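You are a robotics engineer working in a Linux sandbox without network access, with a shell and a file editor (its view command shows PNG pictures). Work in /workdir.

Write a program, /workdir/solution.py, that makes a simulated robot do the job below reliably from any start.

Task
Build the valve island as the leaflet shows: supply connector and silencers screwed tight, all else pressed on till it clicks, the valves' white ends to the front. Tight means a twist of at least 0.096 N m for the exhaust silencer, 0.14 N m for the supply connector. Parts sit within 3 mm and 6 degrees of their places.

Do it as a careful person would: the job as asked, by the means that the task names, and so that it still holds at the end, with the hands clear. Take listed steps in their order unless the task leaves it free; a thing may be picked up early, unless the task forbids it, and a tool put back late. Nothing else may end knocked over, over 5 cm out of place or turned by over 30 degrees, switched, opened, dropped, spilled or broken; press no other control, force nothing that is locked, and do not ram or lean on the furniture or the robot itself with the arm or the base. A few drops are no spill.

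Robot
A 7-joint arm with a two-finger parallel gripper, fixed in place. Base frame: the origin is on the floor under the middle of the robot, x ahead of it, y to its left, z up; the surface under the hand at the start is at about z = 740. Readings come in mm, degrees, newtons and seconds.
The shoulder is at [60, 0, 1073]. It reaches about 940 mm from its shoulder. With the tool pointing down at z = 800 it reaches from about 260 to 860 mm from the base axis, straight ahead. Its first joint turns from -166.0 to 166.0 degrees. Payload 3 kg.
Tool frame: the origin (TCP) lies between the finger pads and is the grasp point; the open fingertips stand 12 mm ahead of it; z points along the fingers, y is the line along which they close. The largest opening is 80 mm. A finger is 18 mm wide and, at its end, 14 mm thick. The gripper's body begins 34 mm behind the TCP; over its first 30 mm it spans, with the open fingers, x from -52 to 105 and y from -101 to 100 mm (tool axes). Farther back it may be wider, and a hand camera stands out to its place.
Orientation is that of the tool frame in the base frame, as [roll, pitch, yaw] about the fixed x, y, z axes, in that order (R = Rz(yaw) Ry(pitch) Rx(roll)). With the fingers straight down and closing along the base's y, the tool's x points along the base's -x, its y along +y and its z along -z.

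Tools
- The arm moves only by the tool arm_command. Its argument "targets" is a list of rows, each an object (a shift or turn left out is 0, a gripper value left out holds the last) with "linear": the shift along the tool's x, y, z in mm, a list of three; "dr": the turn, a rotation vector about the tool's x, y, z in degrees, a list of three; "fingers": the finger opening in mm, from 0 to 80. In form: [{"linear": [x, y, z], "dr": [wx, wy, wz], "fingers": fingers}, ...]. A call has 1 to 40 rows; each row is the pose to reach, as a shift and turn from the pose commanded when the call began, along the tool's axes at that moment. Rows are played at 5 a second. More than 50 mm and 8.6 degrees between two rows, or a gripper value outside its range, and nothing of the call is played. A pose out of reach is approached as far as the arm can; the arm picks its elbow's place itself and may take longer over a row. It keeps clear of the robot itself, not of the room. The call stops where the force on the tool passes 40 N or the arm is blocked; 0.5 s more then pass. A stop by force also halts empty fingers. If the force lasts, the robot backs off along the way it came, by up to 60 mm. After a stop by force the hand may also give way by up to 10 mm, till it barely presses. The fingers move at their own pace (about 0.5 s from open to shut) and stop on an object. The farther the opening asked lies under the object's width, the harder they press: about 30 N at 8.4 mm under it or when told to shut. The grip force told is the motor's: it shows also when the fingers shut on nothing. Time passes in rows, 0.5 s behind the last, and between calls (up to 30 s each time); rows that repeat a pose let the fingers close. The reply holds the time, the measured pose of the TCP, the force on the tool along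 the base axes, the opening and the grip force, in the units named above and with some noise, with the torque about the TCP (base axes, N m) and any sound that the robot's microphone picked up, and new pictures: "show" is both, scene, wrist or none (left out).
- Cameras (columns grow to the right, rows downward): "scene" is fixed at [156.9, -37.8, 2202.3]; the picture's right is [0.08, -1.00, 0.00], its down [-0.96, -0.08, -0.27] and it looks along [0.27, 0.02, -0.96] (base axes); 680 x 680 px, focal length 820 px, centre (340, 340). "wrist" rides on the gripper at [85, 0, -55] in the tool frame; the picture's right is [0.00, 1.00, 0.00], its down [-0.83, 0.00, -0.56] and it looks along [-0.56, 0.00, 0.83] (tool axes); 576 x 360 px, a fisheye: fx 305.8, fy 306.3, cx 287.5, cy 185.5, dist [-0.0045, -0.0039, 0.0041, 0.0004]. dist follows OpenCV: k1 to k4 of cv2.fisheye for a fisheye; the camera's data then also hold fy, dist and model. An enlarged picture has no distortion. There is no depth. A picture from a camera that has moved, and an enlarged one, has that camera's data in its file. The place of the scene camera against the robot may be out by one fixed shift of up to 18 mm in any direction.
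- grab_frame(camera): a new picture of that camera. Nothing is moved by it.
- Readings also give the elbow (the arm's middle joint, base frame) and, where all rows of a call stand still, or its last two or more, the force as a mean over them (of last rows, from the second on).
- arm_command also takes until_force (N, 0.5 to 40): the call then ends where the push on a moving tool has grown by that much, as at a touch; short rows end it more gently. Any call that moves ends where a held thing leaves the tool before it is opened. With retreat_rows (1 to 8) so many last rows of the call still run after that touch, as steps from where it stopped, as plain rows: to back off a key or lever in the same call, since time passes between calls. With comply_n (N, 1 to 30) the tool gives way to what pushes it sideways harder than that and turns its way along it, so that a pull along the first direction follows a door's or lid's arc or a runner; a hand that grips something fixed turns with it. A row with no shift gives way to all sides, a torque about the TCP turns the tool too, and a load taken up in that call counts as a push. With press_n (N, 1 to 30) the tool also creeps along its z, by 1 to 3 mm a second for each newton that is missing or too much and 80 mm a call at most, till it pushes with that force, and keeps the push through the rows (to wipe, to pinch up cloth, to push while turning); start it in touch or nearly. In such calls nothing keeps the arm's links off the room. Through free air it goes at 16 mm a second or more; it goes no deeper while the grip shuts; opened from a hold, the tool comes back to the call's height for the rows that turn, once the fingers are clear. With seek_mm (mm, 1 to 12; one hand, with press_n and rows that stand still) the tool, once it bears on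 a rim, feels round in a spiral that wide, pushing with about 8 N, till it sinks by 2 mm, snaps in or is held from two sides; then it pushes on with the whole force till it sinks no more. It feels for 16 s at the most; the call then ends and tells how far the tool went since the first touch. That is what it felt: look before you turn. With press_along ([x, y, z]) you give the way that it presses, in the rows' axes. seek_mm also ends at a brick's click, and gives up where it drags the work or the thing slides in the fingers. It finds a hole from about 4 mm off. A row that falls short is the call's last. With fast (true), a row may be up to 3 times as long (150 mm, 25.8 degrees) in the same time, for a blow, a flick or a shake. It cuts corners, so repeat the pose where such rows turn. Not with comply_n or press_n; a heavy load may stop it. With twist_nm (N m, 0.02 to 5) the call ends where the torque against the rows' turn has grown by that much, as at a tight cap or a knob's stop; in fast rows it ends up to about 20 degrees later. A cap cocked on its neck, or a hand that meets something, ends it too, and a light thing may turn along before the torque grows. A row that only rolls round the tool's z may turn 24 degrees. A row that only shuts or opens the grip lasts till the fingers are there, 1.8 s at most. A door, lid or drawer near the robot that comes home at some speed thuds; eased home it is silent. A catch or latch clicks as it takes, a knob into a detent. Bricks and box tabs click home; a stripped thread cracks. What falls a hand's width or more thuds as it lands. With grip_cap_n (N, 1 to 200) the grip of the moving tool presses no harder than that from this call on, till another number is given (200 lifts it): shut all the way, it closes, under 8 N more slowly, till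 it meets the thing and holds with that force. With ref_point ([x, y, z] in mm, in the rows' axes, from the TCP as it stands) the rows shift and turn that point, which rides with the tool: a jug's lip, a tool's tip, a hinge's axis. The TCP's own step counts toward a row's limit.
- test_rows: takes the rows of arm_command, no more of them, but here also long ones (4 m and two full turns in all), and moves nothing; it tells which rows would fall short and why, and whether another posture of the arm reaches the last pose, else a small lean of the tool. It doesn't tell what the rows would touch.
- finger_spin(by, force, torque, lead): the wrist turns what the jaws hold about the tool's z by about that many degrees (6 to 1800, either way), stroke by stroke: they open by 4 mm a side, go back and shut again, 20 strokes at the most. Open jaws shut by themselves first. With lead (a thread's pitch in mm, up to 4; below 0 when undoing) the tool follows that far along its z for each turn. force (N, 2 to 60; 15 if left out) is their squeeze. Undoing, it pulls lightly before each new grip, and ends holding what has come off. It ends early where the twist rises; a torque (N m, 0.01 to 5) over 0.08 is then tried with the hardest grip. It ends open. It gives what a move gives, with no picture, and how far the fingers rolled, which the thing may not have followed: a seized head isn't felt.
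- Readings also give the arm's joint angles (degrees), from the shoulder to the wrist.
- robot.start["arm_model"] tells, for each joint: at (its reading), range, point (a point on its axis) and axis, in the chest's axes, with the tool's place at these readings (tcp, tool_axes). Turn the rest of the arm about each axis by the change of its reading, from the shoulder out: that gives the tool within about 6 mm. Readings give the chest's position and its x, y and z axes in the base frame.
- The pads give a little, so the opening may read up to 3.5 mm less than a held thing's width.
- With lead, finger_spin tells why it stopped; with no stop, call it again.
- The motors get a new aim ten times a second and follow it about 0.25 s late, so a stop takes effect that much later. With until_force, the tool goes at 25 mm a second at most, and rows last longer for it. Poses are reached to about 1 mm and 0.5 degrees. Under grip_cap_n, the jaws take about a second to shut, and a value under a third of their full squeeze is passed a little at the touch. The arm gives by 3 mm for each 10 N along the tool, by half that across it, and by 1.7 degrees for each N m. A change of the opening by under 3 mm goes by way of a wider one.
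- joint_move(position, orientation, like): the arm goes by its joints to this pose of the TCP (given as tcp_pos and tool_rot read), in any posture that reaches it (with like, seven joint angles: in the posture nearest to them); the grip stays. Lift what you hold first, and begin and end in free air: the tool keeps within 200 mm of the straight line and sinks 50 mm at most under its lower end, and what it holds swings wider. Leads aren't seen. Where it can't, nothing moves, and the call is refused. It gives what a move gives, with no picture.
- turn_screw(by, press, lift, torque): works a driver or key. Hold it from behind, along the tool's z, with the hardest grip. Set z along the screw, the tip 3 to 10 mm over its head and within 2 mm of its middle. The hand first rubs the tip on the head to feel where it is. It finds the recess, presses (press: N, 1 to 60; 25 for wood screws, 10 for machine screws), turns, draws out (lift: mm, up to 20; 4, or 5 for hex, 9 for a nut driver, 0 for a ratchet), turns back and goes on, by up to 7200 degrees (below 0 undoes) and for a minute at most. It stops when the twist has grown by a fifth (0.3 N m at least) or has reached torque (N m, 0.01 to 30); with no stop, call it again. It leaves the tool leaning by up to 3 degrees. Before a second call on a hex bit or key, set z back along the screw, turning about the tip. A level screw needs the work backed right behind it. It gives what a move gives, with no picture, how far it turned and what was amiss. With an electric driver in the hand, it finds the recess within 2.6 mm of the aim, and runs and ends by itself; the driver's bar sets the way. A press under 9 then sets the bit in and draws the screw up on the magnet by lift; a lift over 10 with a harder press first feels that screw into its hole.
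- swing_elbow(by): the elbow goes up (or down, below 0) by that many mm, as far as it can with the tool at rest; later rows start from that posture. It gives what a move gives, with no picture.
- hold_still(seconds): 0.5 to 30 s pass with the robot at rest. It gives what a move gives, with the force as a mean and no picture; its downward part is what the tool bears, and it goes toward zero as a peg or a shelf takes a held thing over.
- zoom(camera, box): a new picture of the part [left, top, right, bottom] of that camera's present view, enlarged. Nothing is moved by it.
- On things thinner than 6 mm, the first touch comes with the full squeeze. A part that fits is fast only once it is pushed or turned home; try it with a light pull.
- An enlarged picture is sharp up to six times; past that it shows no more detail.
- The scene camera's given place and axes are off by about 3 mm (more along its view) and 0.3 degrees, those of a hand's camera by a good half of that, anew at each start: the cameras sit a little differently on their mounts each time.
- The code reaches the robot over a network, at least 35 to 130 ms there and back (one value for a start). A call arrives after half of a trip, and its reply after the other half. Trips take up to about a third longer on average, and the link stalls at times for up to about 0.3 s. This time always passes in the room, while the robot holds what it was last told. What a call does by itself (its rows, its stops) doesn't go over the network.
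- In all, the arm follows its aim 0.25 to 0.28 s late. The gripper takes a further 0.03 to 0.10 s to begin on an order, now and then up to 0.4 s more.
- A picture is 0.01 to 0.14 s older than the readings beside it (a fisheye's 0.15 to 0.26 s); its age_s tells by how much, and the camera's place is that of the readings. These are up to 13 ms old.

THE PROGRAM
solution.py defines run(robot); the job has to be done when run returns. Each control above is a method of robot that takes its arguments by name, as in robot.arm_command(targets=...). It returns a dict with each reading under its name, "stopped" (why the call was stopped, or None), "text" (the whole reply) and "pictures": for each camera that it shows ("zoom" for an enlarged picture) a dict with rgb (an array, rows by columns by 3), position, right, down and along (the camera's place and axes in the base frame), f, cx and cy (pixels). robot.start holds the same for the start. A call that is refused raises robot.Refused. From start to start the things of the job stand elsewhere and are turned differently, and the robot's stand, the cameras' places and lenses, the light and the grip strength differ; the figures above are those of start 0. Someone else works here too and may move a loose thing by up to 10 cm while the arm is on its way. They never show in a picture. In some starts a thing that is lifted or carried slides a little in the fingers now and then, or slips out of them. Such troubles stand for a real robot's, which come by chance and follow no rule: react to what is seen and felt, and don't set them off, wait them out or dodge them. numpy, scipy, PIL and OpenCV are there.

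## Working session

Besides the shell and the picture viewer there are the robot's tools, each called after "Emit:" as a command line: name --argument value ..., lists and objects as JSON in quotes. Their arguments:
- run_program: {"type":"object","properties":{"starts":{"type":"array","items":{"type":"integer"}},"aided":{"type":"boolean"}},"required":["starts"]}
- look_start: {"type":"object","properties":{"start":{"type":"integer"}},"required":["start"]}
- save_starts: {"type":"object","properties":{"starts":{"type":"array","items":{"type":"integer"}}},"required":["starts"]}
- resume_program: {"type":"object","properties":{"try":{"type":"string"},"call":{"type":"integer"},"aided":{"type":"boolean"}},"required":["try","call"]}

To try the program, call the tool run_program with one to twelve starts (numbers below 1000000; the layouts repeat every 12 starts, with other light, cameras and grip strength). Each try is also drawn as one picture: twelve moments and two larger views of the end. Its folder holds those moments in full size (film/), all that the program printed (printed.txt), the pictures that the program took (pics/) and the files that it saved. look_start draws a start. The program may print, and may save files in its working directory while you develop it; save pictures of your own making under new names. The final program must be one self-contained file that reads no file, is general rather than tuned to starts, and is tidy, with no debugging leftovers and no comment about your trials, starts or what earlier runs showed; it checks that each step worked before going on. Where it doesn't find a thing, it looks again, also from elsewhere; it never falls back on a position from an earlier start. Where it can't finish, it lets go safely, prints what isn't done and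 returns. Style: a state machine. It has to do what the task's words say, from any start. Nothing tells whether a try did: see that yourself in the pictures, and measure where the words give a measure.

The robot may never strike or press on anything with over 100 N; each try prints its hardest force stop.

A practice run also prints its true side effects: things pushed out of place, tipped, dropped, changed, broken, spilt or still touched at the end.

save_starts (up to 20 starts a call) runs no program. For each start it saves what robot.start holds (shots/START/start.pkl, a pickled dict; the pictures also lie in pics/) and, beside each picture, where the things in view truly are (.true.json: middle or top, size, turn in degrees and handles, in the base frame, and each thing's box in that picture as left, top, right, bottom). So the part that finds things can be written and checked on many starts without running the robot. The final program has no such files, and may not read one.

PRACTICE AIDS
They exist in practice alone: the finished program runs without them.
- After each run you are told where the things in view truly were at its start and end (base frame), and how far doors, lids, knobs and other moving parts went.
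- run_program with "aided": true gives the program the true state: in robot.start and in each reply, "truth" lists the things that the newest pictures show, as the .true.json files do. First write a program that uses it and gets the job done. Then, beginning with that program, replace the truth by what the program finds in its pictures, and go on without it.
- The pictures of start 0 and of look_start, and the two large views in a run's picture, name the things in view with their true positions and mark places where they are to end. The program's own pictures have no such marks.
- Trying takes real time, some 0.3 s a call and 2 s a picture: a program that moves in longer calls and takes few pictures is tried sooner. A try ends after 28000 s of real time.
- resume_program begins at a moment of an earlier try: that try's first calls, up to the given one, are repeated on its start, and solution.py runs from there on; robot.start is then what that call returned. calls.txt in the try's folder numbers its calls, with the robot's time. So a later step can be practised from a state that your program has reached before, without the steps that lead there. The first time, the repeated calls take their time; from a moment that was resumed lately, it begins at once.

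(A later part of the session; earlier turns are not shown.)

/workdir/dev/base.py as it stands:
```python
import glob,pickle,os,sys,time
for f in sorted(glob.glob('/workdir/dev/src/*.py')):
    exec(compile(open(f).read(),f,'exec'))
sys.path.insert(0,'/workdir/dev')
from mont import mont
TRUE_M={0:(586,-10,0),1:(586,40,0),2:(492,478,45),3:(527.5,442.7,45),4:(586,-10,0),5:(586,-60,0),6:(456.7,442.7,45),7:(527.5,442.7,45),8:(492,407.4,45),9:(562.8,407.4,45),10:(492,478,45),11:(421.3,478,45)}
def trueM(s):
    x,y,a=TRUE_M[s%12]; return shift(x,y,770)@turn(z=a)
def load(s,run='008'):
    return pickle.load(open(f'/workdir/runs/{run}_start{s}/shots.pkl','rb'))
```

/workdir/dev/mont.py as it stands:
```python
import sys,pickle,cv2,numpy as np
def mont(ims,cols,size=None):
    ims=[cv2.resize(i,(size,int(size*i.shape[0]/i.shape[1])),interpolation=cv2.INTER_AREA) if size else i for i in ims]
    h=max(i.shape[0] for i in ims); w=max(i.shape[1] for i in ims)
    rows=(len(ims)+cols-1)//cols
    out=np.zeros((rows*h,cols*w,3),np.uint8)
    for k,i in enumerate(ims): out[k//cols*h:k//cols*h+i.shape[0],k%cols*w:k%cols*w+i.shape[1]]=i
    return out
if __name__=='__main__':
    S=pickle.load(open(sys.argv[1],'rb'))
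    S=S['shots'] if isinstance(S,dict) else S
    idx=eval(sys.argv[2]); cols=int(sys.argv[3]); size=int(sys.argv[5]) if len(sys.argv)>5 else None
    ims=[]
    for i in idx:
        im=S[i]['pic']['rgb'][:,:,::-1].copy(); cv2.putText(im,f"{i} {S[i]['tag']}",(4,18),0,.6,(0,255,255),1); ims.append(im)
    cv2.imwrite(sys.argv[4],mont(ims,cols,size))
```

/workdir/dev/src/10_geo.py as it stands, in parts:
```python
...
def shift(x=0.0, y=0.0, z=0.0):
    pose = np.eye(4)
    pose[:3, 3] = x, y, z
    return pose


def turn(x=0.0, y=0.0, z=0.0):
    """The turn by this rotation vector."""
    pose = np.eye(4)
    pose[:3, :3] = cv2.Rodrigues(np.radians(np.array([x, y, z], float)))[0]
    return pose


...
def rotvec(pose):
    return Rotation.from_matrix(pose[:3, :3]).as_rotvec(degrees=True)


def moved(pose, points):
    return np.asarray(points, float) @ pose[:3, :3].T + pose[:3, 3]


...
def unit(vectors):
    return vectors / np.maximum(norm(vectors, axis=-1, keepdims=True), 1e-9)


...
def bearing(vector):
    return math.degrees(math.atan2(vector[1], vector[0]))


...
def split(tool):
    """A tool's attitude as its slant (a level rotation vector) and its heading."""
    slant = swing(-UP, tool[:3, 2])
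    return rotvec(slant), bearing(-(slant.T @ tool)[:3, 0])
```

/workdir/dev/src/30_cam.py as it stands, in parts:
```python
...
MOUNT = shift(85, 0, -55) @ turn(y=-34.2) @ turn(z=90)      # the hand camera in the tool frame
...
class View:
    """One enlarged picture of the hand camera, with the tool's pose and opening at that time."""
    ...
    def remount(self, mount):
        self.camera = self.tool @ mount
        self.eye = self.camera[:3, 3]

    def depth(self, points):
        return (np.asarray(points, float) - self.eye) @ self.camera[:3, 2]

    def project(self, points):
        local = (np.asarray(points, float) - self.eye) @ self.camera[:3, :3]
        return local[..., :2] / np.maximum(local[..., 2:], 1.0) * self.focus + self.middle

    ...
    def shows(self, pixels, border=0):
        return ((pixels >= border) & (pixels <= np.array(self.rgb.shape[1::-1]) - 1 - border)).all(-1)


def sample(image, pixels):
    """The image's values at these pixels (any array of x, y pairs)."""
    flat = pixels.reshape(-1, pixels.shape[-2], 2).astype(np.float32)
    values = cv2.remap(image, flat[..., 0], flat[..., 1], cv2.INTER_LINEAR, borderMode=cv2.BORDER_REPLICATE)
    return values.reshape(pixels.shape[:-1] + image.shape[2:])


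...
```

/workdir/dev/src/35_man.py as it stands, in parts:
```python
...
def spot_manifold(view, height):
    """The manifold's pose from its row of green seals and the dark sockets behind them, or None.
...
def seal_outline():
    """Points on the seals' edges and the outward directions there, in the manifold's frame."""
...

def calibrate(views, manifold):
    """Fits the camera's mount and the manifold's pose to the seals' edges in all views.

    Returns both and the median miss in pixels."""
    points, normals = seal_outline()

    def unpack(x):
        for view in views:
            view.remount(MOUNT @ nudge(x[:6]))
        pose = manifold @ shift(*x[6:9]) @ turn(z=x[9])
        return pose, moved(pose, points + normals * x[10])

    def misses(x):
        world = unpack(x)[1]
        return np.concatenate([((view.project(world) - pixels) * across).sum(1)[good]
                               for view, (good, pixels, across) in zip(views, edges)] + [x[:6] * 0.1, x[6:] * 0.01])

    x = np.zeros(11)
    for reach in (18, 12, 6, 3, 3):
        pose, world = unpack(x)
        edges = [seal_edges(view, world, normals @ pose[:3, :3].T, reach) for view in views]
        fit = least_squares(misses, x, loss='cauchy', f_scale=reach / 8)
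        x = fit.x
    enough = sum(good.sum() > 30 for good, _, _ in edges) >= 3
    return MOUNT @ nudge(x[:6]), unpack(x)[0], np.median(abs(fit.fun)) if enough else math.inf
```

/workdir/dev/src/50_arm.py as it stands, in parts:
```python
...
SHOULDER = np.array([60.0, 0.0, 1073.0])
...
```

```bash
cd /workdir; cat > dev/c2.py <<'E'
exec(open('/workdir/dev/base.py').read())
np.set_printoptions(precision=2,suppress=True,linewidth=200)
out={}
for s in range(12,24):
    D=load(s); S=D['shots']; M=D['M']; V=[View(x['pic'],x['tool'],x['gap'],D['mount']) for x in S]
    T=trueM(s)
    use=V[:5]+[V[10],V[11]]
    M0=spot_manifold(View(S[0]['pic'],S[0]['tool'],80,MOUNT),770)
    t=time.time()
    mount,M2,miss=calibrate(use,M0)
    d=inv(MOUNT)@mount; e=inv(T)@M2
    print(s,'M err',e[:3,3],round(rotvec(e)[2],2),'mount',d[:3,3],rotvec(d),round(miss,2),round(time.time()-t,1))
    out[s]=(mount,M2)
pickle.dump(out,open('dev/cal.pkl','wb'))
E
python3 dev/c2.py
```

```text
12 M err [ 0.03  0.18 -0.04] 0.01 mount [ 0.3  -0.95  0.89] [-0.01  0.12 -0.1 ] 0.25 0.7
13 M err [-0.03  0.01 -0.77] 0.2 mount [-1.78  0.01  0.43] [-0.18  0.06  0.02] 0.24 0.7
14 M err [-0.    0.04 -0.88] 0.06 mount [-0.56 -0.35  3.29] [-0.22  0.17 -0.11] 0.23 0.6
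15 M err [-0.01  0.01  1.65] -0.0 mount [ 1.92  1.21 -3.1 ] [0.19 0.22 0.02] 0.26 0.7
16 M err [ 0.01 -0.17  0.25] -0.0 mount [ 1.8  -0.8   1.06] [0.02 0.02 0.11] 0.24 0.6
17 M err [ 0.04  0.   -0.13] 0.02 mount [-0.47  1.04 -4.26] [-0.01  0.02 -0.07] 0.01 0.7
18 M err [-0.05 -0.08  0.2 ] -0.08 mount [-2.48 -0.33 -2.43] [0.23 0.15 0.05] 0.24 0.6
19 M err [ 0.   -0.03 -0.02] 0.04 mount [-1.89 -0.93  1.18] [ 0.01 -0.06  0.1 ] 0.23 0.7
20 M err [ 0.12 -0.09  0.05] 0.17 mount [ 2.88 -1.62 -1.72] [-0.12 -0.02 -0.29] 0.23 0.6
21 M err [ 0.02  0.16 -1.46] 0.15 mount [1.46 1.13 2.3 ] [ 0.01  0.1  -0.02] 0.24 0.7
22 M err [ 0.19  0.19 -0.64] -0.02 mount [ 0.49 -2.53 -1.61] [-0.04  0.12 -0.15] 0.24 0.6
23 M err [-0.09  0.12 -1.06] 0.04 mount [ 0.36 -1.    0.12] [-0.28 -0.12 -0.12] 0.23 0.7
```

```bash
cd /workdir; python3 - <<'E'
p='dev/src/35_man.py'; s=open(p).read()
s=s.replace("def calibrate(views, manifold):","def calibrate(views, manifold, felt=False):")
s=s.replace("""    Returns both and the median miss in pixels.\"\"\"
    points, normals = seal_outline()
""","""    Returns both and the median miss in pixels. A height that was felt is kept.\"\"\"
    points, normals = seal_outline()
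    priors = np.array([0.1, 0.1, 0.1, 0.3, 0.3, 0.3, 0.01, 0.01, 100 if felt else 0.01, 0.01, 0.01])
""")
s=s.replace("+ [x[:6] * 0.1, x[6:] * 0.01])","+ [x * priors])")
open(p,'w').write(s)
E
cat > dev/c2.py <<'E'
exec(open('/workdir/dev/base.py').read())
np.set_printoptions(precision=2,suppress=True,linewidth=200)
out={}; ims=[]
for s in range(12,24):
    D=load(s); S=D['shots']; M=D['M']; V=[View(x['pic'],x['tool'],x['gap'],D['mount']) for x in S]
    T=trueM(s)
    use=V[:5]+[V[10],V[11]]
    M0=spot_manifold(View(S[0]['pic'],S[0]['tool'],80,MOUNT),770)
    mount,M2,miss=calibrate(use,M0,True)
    d=inv(MOUNT)@mount; e=inv(T)@M2
    print(s,'M err',e[:3,3],round(rotvec(e)[2],2),'mount',d[:3,3],rotvec(d),round(miss,2))
    out[s]=(mount,M2)
    for v in V: v.remount(mount)
    X,Y=np.meshgrid(np.arange(330,-330,-2.),np.arange(560,-560,-2.),indexing='ij')
    P=moved(M2,np.stack([X,Y,X*0-30],-1))
    best=np.full(X.shape,1e9); im=np.zeros(X.shape+(3,),np.uint8)
    for v in V[5:13]:
        px=v.project(P); ok=v.shows(px)&(v.depth(P)>10)&~((px[...,1]>395)&((px[...,0]<160)|(px[...,0]>416)))
        dd=np.where(ok,norm(P[...,:2]-v.eye[:2],axis=-1),1e9); m=dd<best; best[m]=dd[m]; im[m]=sample(v.rgb,px)[m]
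    im=im[:,:,::-1].copy(); cv2.putText(im,str(s),(4,18),0,.6,(0,255,255),1); ims.append(im)
pickle.dump(out,open('dev/cal.pkl','wb'))
cv2.imwrite('v/a.png',mont(ims,3))
E
python3 dev/c2.py
```

```text
12 M err [ 0.02  0.18 -0.  ] 0.01 mount [ 0.31 -0.93  0.85] [-0.01  0.12 -0.1 ] 0.25
13 M err [ 0.01  0.01 -0.  ] 0.21 mount [-1.78  0.44 -0.18] [-0.18  0.06  0.02] 0.25
14 M err [ 0.25 -0.04 -0.  ] 0.04 mount [-0.81 -0.02  2.57] [-0.26  0.2  -0.08] 0.25
15 M err [-0.01 -0.    0.  ] 0.02 mount [ 1.98  0.06 -1.58] [ 0.13  0.2  -0.  ] 0.27
16 M err [-0.02 -0.18  0.  ] 0.02 mount [ 1.79 -0.94  1.27] [0.02 0.02 0.11] 0.24
17 M err [ 0.05  0.   -0.  ] 0.02 mount [-0.46  1.12 -4.37] [-0.01  0.02 -0.07] 0.01
18 M err [-0.05 -0.08  0.  ] -0.05 mount [-2.5  -0.45 -2.28] [0.23 0.15 0.05] 0.25
19 M err [ 0.   -0.03 -0.  ] 0.04 mount [-1.89 -0.92  1.16] [ 0.01 -0.06  0.1 ] 0.23
20 M err [ 0.11 -0.1   0.  ] 0.18 mount [ 2.86 -1.66 -1.68] [-0.12 -0.01 -0.29] 0.23
21 M err [ 0.04  0.17 -0.  ] 0.17 mount [1.43 2.06 1.07] [ 0.04  0.11 -0.02] 0.26
22 M err [ 0.27  0.18 -0.  ] -0.07 mount [ 0.49 -2.26 -2.13] [-0.06  0.11 -0.15] 0.25
23 M err [ 0.11  0.18 -0.  ] 0.01 mount [ 0.64 -0.5  -0.72] [-0.3  -0.17 -0.11] 0.25
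```

View /workdir/v/a.png

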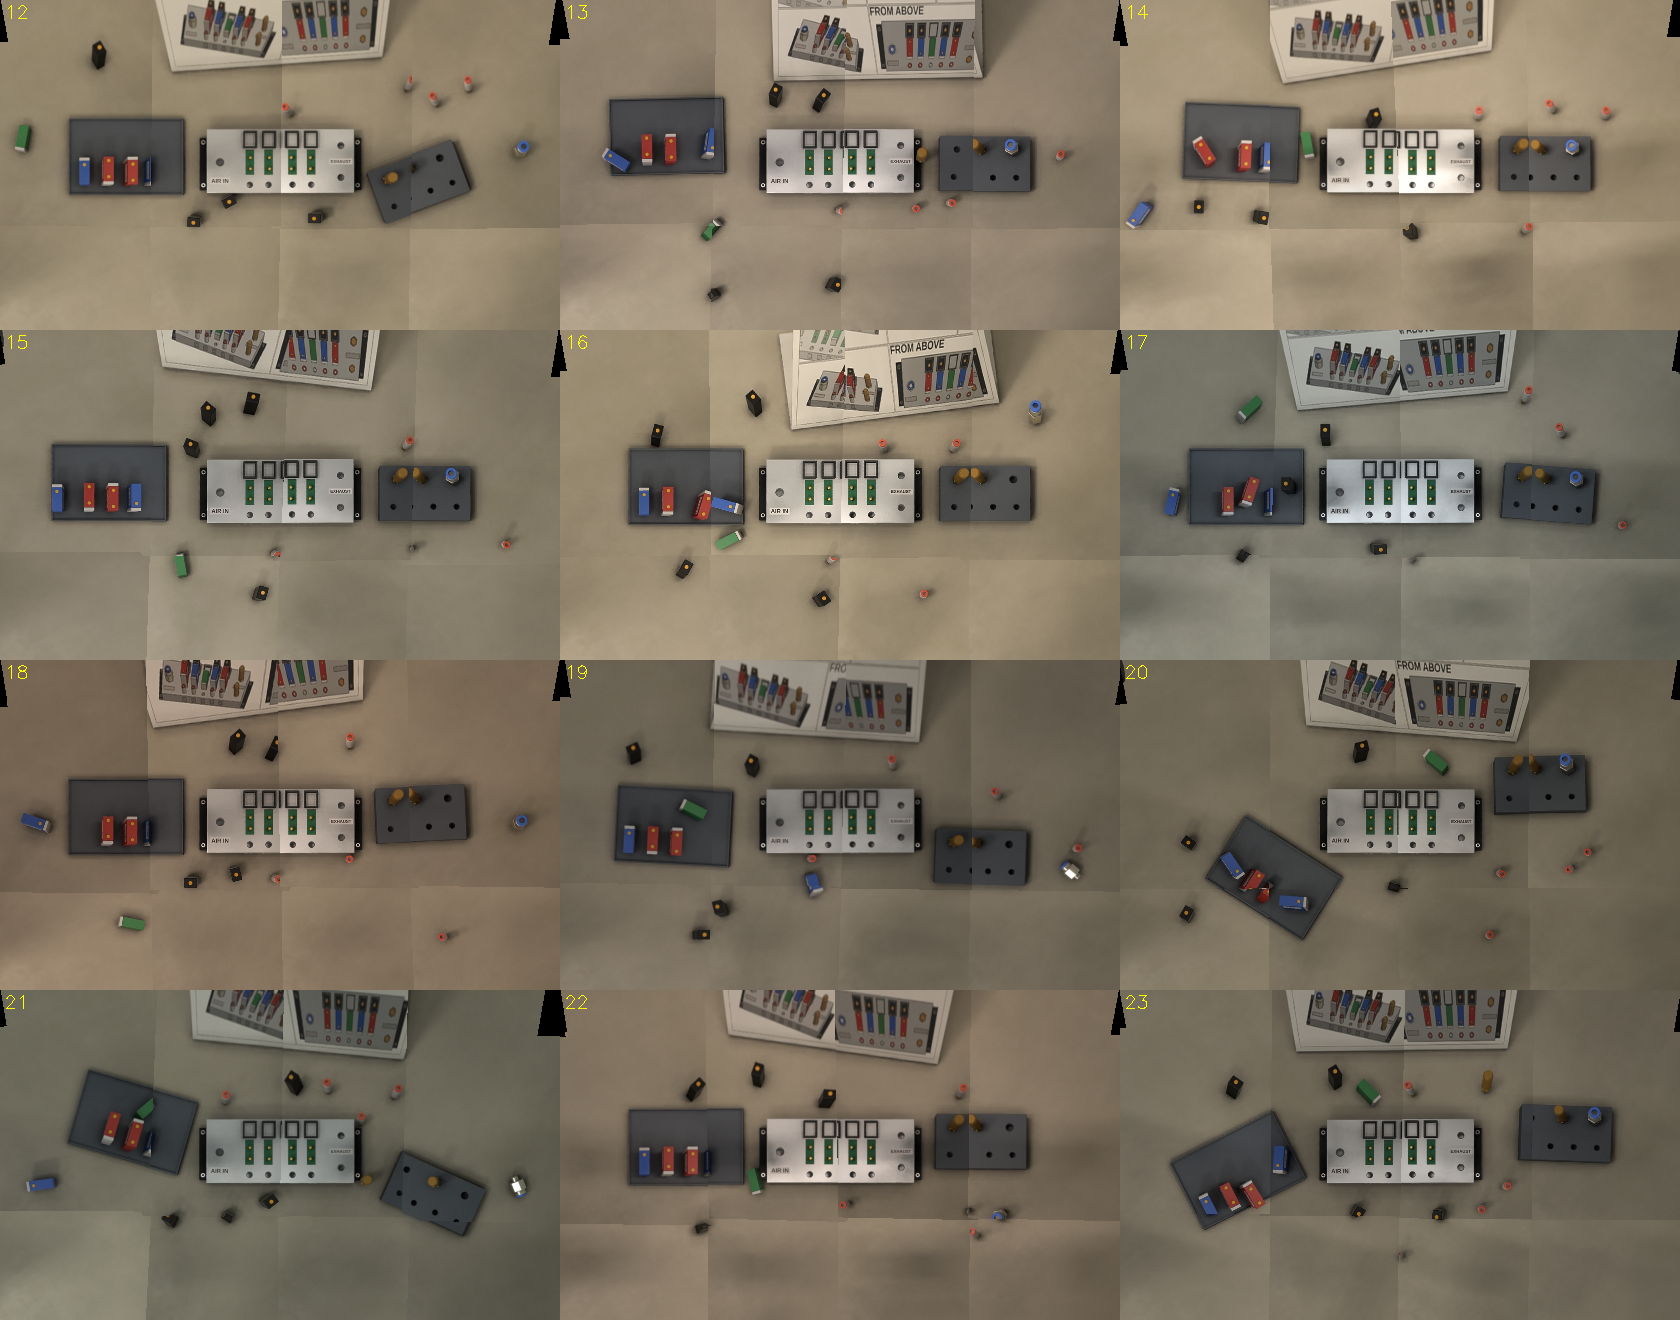

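```bash
cd /workdir; cat > dev/src/20_parts.py <<'E'


# ---------------------------------------------------------------- the parts

class Solid:
    """A convex piece of one colour, with points strung along its edges."""

    def __init__(self, colour, corners):
        hull = ConvexHull(corners)
        self.colour, self.corners = colour, np.array(corners, float)
        self.planes = np.unique(hull.equations.round(5), axis=0)
        edges = []
        for face, others in enumerate(hull.neighbors):
            for k, other in enumerate(others):
                normals = hull.equations[[face, other], :3]
                if other > face and normals[0] @ normals[1] < 0.9999:
                    a, b = self.corners[np.delete(hull.simplices[face], k)]
                    count = int(norm(b - a) / 1.5 + 0.5)
                    edges += [[a + (b - a) * (i + 0.5) / count, unit(b - a), *normals] for i in range(count)]
        self.edges = np.array(edges)

    def hides(self, points, eye):
        """Which of the points lie behind this piece."""
        above = points @ self.planes[:, :3].T + self.planes[:, 3] + 0.15
        rate = (eye - points) @ self.planes[:, :3].T
        share = -above / np.where(abs(rate) < 1e-9, 1e-9, rate)
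        return np.where(rate < -1e-9, share, 0).max(1) < np.where(rate >= -1e-9, share, 1).min(1)


def block(colour, back, front, width, height, bevel=0.5):
    spans = np.array([[back, front], [-width / 2, width / 2], [0, height]], float)
    return Solid(colour, [corner for axis in np.eye(3) for corner in
                          itertools.product(*spans + np.outer(1 - axis, [bevel, -bevel]))])


def drum(colour, *rings, sides=24, x=0.0):
    """A round or six-sided piece through rings given as (height, diameter)."""
    turns = np.arange(sides) * 2 * math.pi / sides
    return Solid(colour, [[x + d / 2 * math.cos(t), d / 2 * math.sin(t), z] for z, d in rings for t in turns])


def slab(colour, height, *dots):
    return [block('white', -24, -19, 18, height), block(colour, -19, 24, 18, height),
            *(drum('yellow', (height, 6), (height + 0.4, 6), sides=12, x=x) for x in dots)]


SHAPES = {
    'supply connector': [drum('metal', (0, 13), (10, 13)), drum('metal', (10, 26.6), (28, 26.6), sides=6),
                         drum('metal', (28, 19), (36, 19)), drum('blue', (36, 18), (40, 18))],
    'exhaust silencer': [drum('brown', (0, 10), (9, 10)), drum('brown', (9, 20), (14, 20), sides=6),
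                         drum('brown', (14, 17), (43, 17), (45, 13))],
    'blanking cover': slab('green', 18),
    'single valve': slab('blue', 32, -12),
    'double valve': slab('red', 38, -12, 14),
    'solenoid coil': [block('black', -12, 12, 18, 34), drum('yellow', (34, 7), (34.4, 7), sides=12)],
    'hose fitting': [drum('brown', (0, 9), (10, 9)), drum('grey', (10, 13), (28, 13)), drum('red', (28, 13), (31, 13))],
}
E
cat >> dev/base.py <<'E'
CAL=pickle.load(open('/workdir/dev/cal.pkl','rb'))
def views(s):
    D=load(s); mount,M=CAL[s]
    return [View(x['pic'],x['tool'],x['gap'],mount) for x in D['shots']],M,D
def tpose(t):
    return shift(*t['centre'])@turn(z=t['yaw']+90)@shift(z=-t['size'][2]/2)
def draw(im,v,kind,pose,k=1,off=(0,0),col=(0,255,255)):
    eye=moved(inv(pose),v.eye)
    for sd in SHAPES[kind]:
        e=sd.edges; f=((eye-e[:,:1])*e[:,2:]).sum(2)>0
        p=e[f[:,0]!=f[:,1],0]
        for o in SHAPES[kind]:
            if o is not sd: p=p[~o.hides(p,eye)]
        for q in (v.project(moved(pose,p))+0.5-off)*k-0.5:
            cv2.circle(im,tuple(np.round(q).astype(int)),1 if k>2 else 0,col,-1)
def crop(v,P,r=32,size=400):
    c=v.project(P); h=int(r*v.focus/v.depth(P)); off=np.round(c).astype(int)-h
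    A=cv2.copyMakeBorder(v.rgb,600,600,600,600,cv2.BORDER_CONSTANT)
    im=A[off[1]+600:off[1]+600+2*h,off[0]+600:off[0]+600+2*h,::-1]
    k=size/(2*h)
    return cv2.resize(im,(size,size),interpolation=cv2.INTER_CUBIC),k,off
E
cat > dev/c3.py <<'E'
exec(open('/workdir/dev/base.py').read())
ims=[]
for s,names in ((12,SHAPES),(16,SHAPES),(13,['exhaust silencer']),(23,['exhaust silencer'])):
    V,M,D=views(s)
    for n in names:
        c=[(i,x) for i,x in enumerate(D['shots']) if x['tag']==n]
        things=sorted(D['start'],key=lambda t: bearing(np.array(t['centre'])-SHOULDER))
        i,x=c[-1]; t=things[i-13]
        im,k,off=crop(V[i],t['centre']); draw(im,V[i],n,tpose(t),k,off); ims.append(im)
cv2.imwrite('v/a.png',mont(ims,4))
E
python3 dev/c3.py
```

```text
(no output)
```

View /workdir/v/a.png

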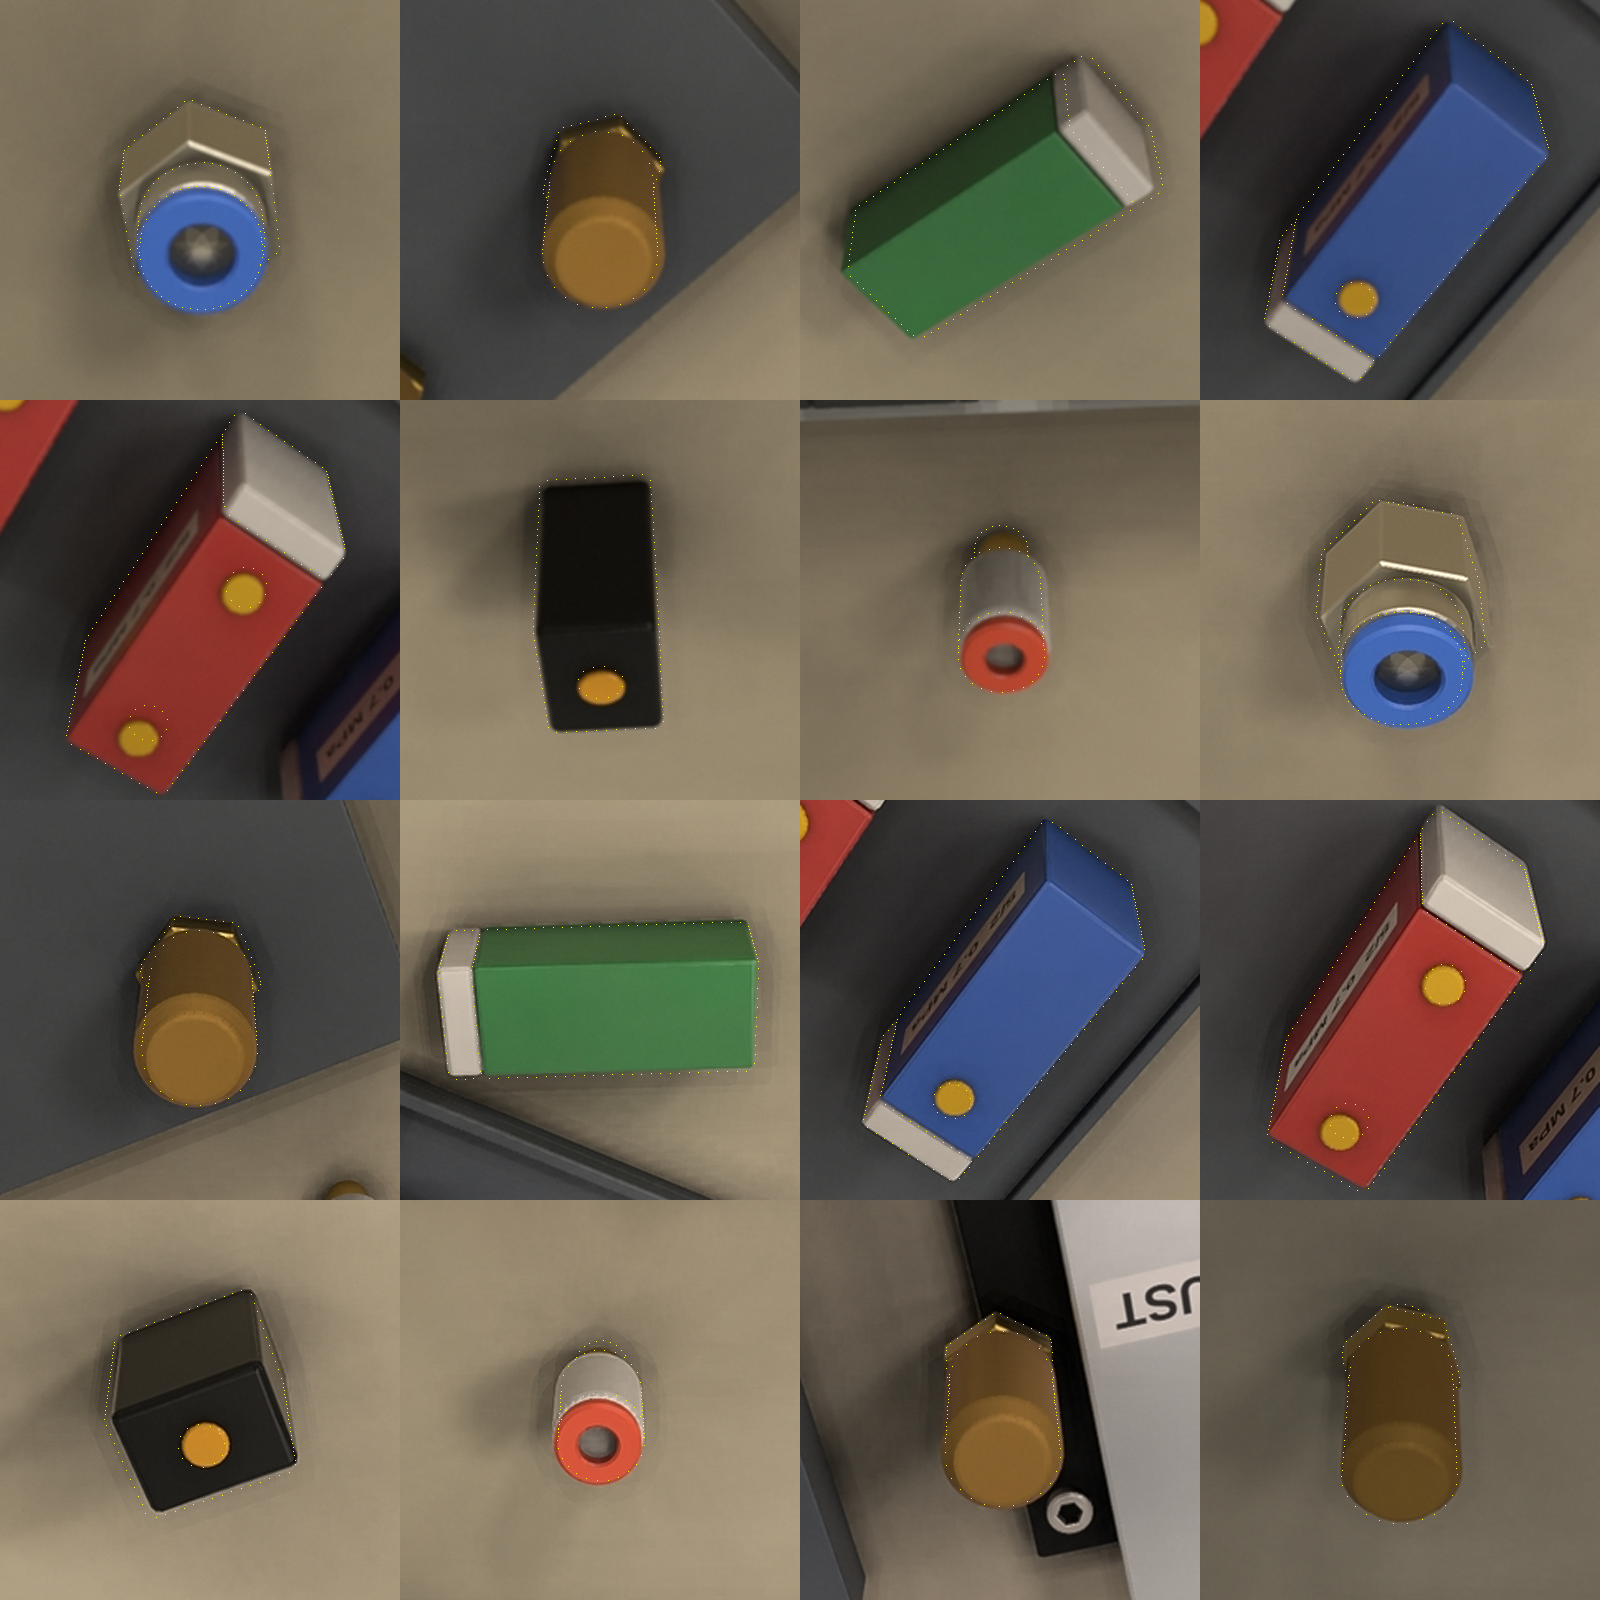

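```bash
cd /workdir; sed -i "s/slab('red', 38, -12, 14)/slab('red', 38, -12, 17)/; s/drum('brown', (14, 17), (43, 17), (45, 13))/drum('brown', (14, 17.6), (43, 17.6), (45, 14))/; s/drum('grey', (10, 13), (28, 13))/drum('grey', (10, 14), (27, 14), (28, 13))/" dev/src/20_parts.py
cat > dev/c4.py <<'E'
exec(open('/workdir/dev/base.py').read())
import collections
C=collections.defaultdict(list)
rng=np.random.default_rng(0)
for s in range(12,24):
    V,M,D=views(s)
    tab=np.median(np.concatenate([v.rgb[100:300].reshape(-1,3) for v in V[5:9]]),0)
    things=sorted(D['start'],key=lambda t: bearing(np.array(t['centre'])-SHOULDER))
    for v,t in zip(V[13:],things):
        if t['tilt']: continue
        pose=tpose(t); lab=np.full((576,576),-1,np.int8); eye=moved(inv(pose),v.eye)
        sds=SHAPES[t['name']]
        order=sorted(range(len(sds)),key=lambda k:(sds[k].colour=='yellow', -norm(sds[k].corners.mean(0)-eye)))
        for k in order: cv2.fillConvexPoly(lab,cv2.convexHull(np.round(v.project(moved(pose,sds[k].corners))).astype(np.int32)),k)
        rgb=cv2.GaussianBlur(v.rgb.astype(np.float32),(0,0),1)/tab
        for k,sd in enumerate(sds):
            m=cv2.erode((lab==k).astype(np.uint8),np.ones((9,9)))>0
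            if m.sum()>5: C[t['name'].split()[0][:4]+'-'+sd.colour+(str(k) if 'exh' in t['name'] else '')].append(rgb[m][rng.integers(0,m.sum(),100)])
        C['bg'].append(rgb.reshape(-1,3)[rng.integers(0,576*576,100)])
im=np.full((900,1800,3),255,np.uint8)
cols={'bg':(150,150,150),'doub-red':(0,0,160),'hose-red':(0,100,255),'sing-blue':(255,0,0),'supp-blue':(255,200,0),'blan-green':(0,160,0),'sole-black':(0,0,0),'sole-yellow':(0,200,255),'doub-yellow':(0,220,180),'exha-brown2':(30,80,130),'doub-white':(255,0,255),'blan-white':(255,0,255),'hose-grey':(200,200,0)}
for n,c in cols.items():
    a=np.concatenate(C[n]); L=np.log(a+0.05)
    u=L[:,0]-L[:,1]; w=L[:,2]-L[:,1]; l=L.max(1)
    print(n,len(a),'r/g',np.percentile(u,[3,50,97]).round(2),'b/g',np.percentile(w,[3,50,97]).round(2),'max',np.percentile(np.exp(l)-.05,[3,50,97]).round(2))
    for x,y,z in list(zip(u,w,l))[::2]:
        cv2.circle(im,(int(350+x*330),int(450-y*330)),1,c,-1); cv2.circle(im,(int(1550+z*280),int(450-y*330)),1,c,-1)
for k in np.arange(-1,1.6,.5):
    cv2.line(im,(int(350+k*330),0),(int(350+k*330),900),(200,200,200)); cv2.line(im,(0,int(450-k*330)),(1800,int(450-k*330)),(200,200,200))
cv2.imwrite('v/a.png',im)
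E
python3 dev/c4.py
```

```text
bg 18500 r/g [-0.11 -0.    0.17] b/g [-0.03  0.    0.19] max [0.3  0.87 1.3 ]
doub-red 2300 r/g [0.01 0.9  1.03] b/g [-0.04  0.03  0.31] max [0.34 0.89 1.09]
hose-red 4800 r/g [0.02 0.8  0.87] b/g [-0.2  -0.15  0.1 ] max [0.45 1.12 1.43]
sing-blue 2100 r/g [-0.5  -0.41  0.04] b/g [0.09 0.69 0.73] max [0.45 1.16 1.42]
supp-blue 1000 r/g [-0.51 -0.46 -0.02] b/g [0.04 0.71 0.76] max [0.39 1.34 1.63]
blan-green 1100 r/g [-0.74 -0.62 -0.36] b/g [-0.4  -0.33 -0.24] max [0.33 0.73 0.9 ]
sole-black 4800 r/g [-0.06 -0.    0.05] b/g [-0.09  0.02  0.11] max [0.11 0.22 0.46]
sole-yellow 4800 r/g [0.26 0.29 0.31] b/g [-1.09 -0.98 -0.84] max [1.1  1.26 1.45]
doub-yellow 4600 r/g [0.17 0.2  0.33] b/g [-1.25 -1.13 -0.91] max [0.93 1.18 1.39]
exha-brown2 2400 r/g [0.2  0.22 0.24] b/g [-0.63 -0.57 -0.39] max [0.41 0.76 0.95]
doub-white 2300 r/g [-0.04 -0.03  0.05] b/g [0.09 0.11 0.12] max [0.67 1.24 1.56]
blan-white 1100 r/g [-0.04 -0.03 -0.01] b/g [0.05 0.1  0.12] max [0.58 1.23 1.61]
hose-grey 4800 r/g [-0.03 -0.02 -0.  ] b/g [0.05 0.08 0.1 ] max [0.63 0.93 1.21]
```

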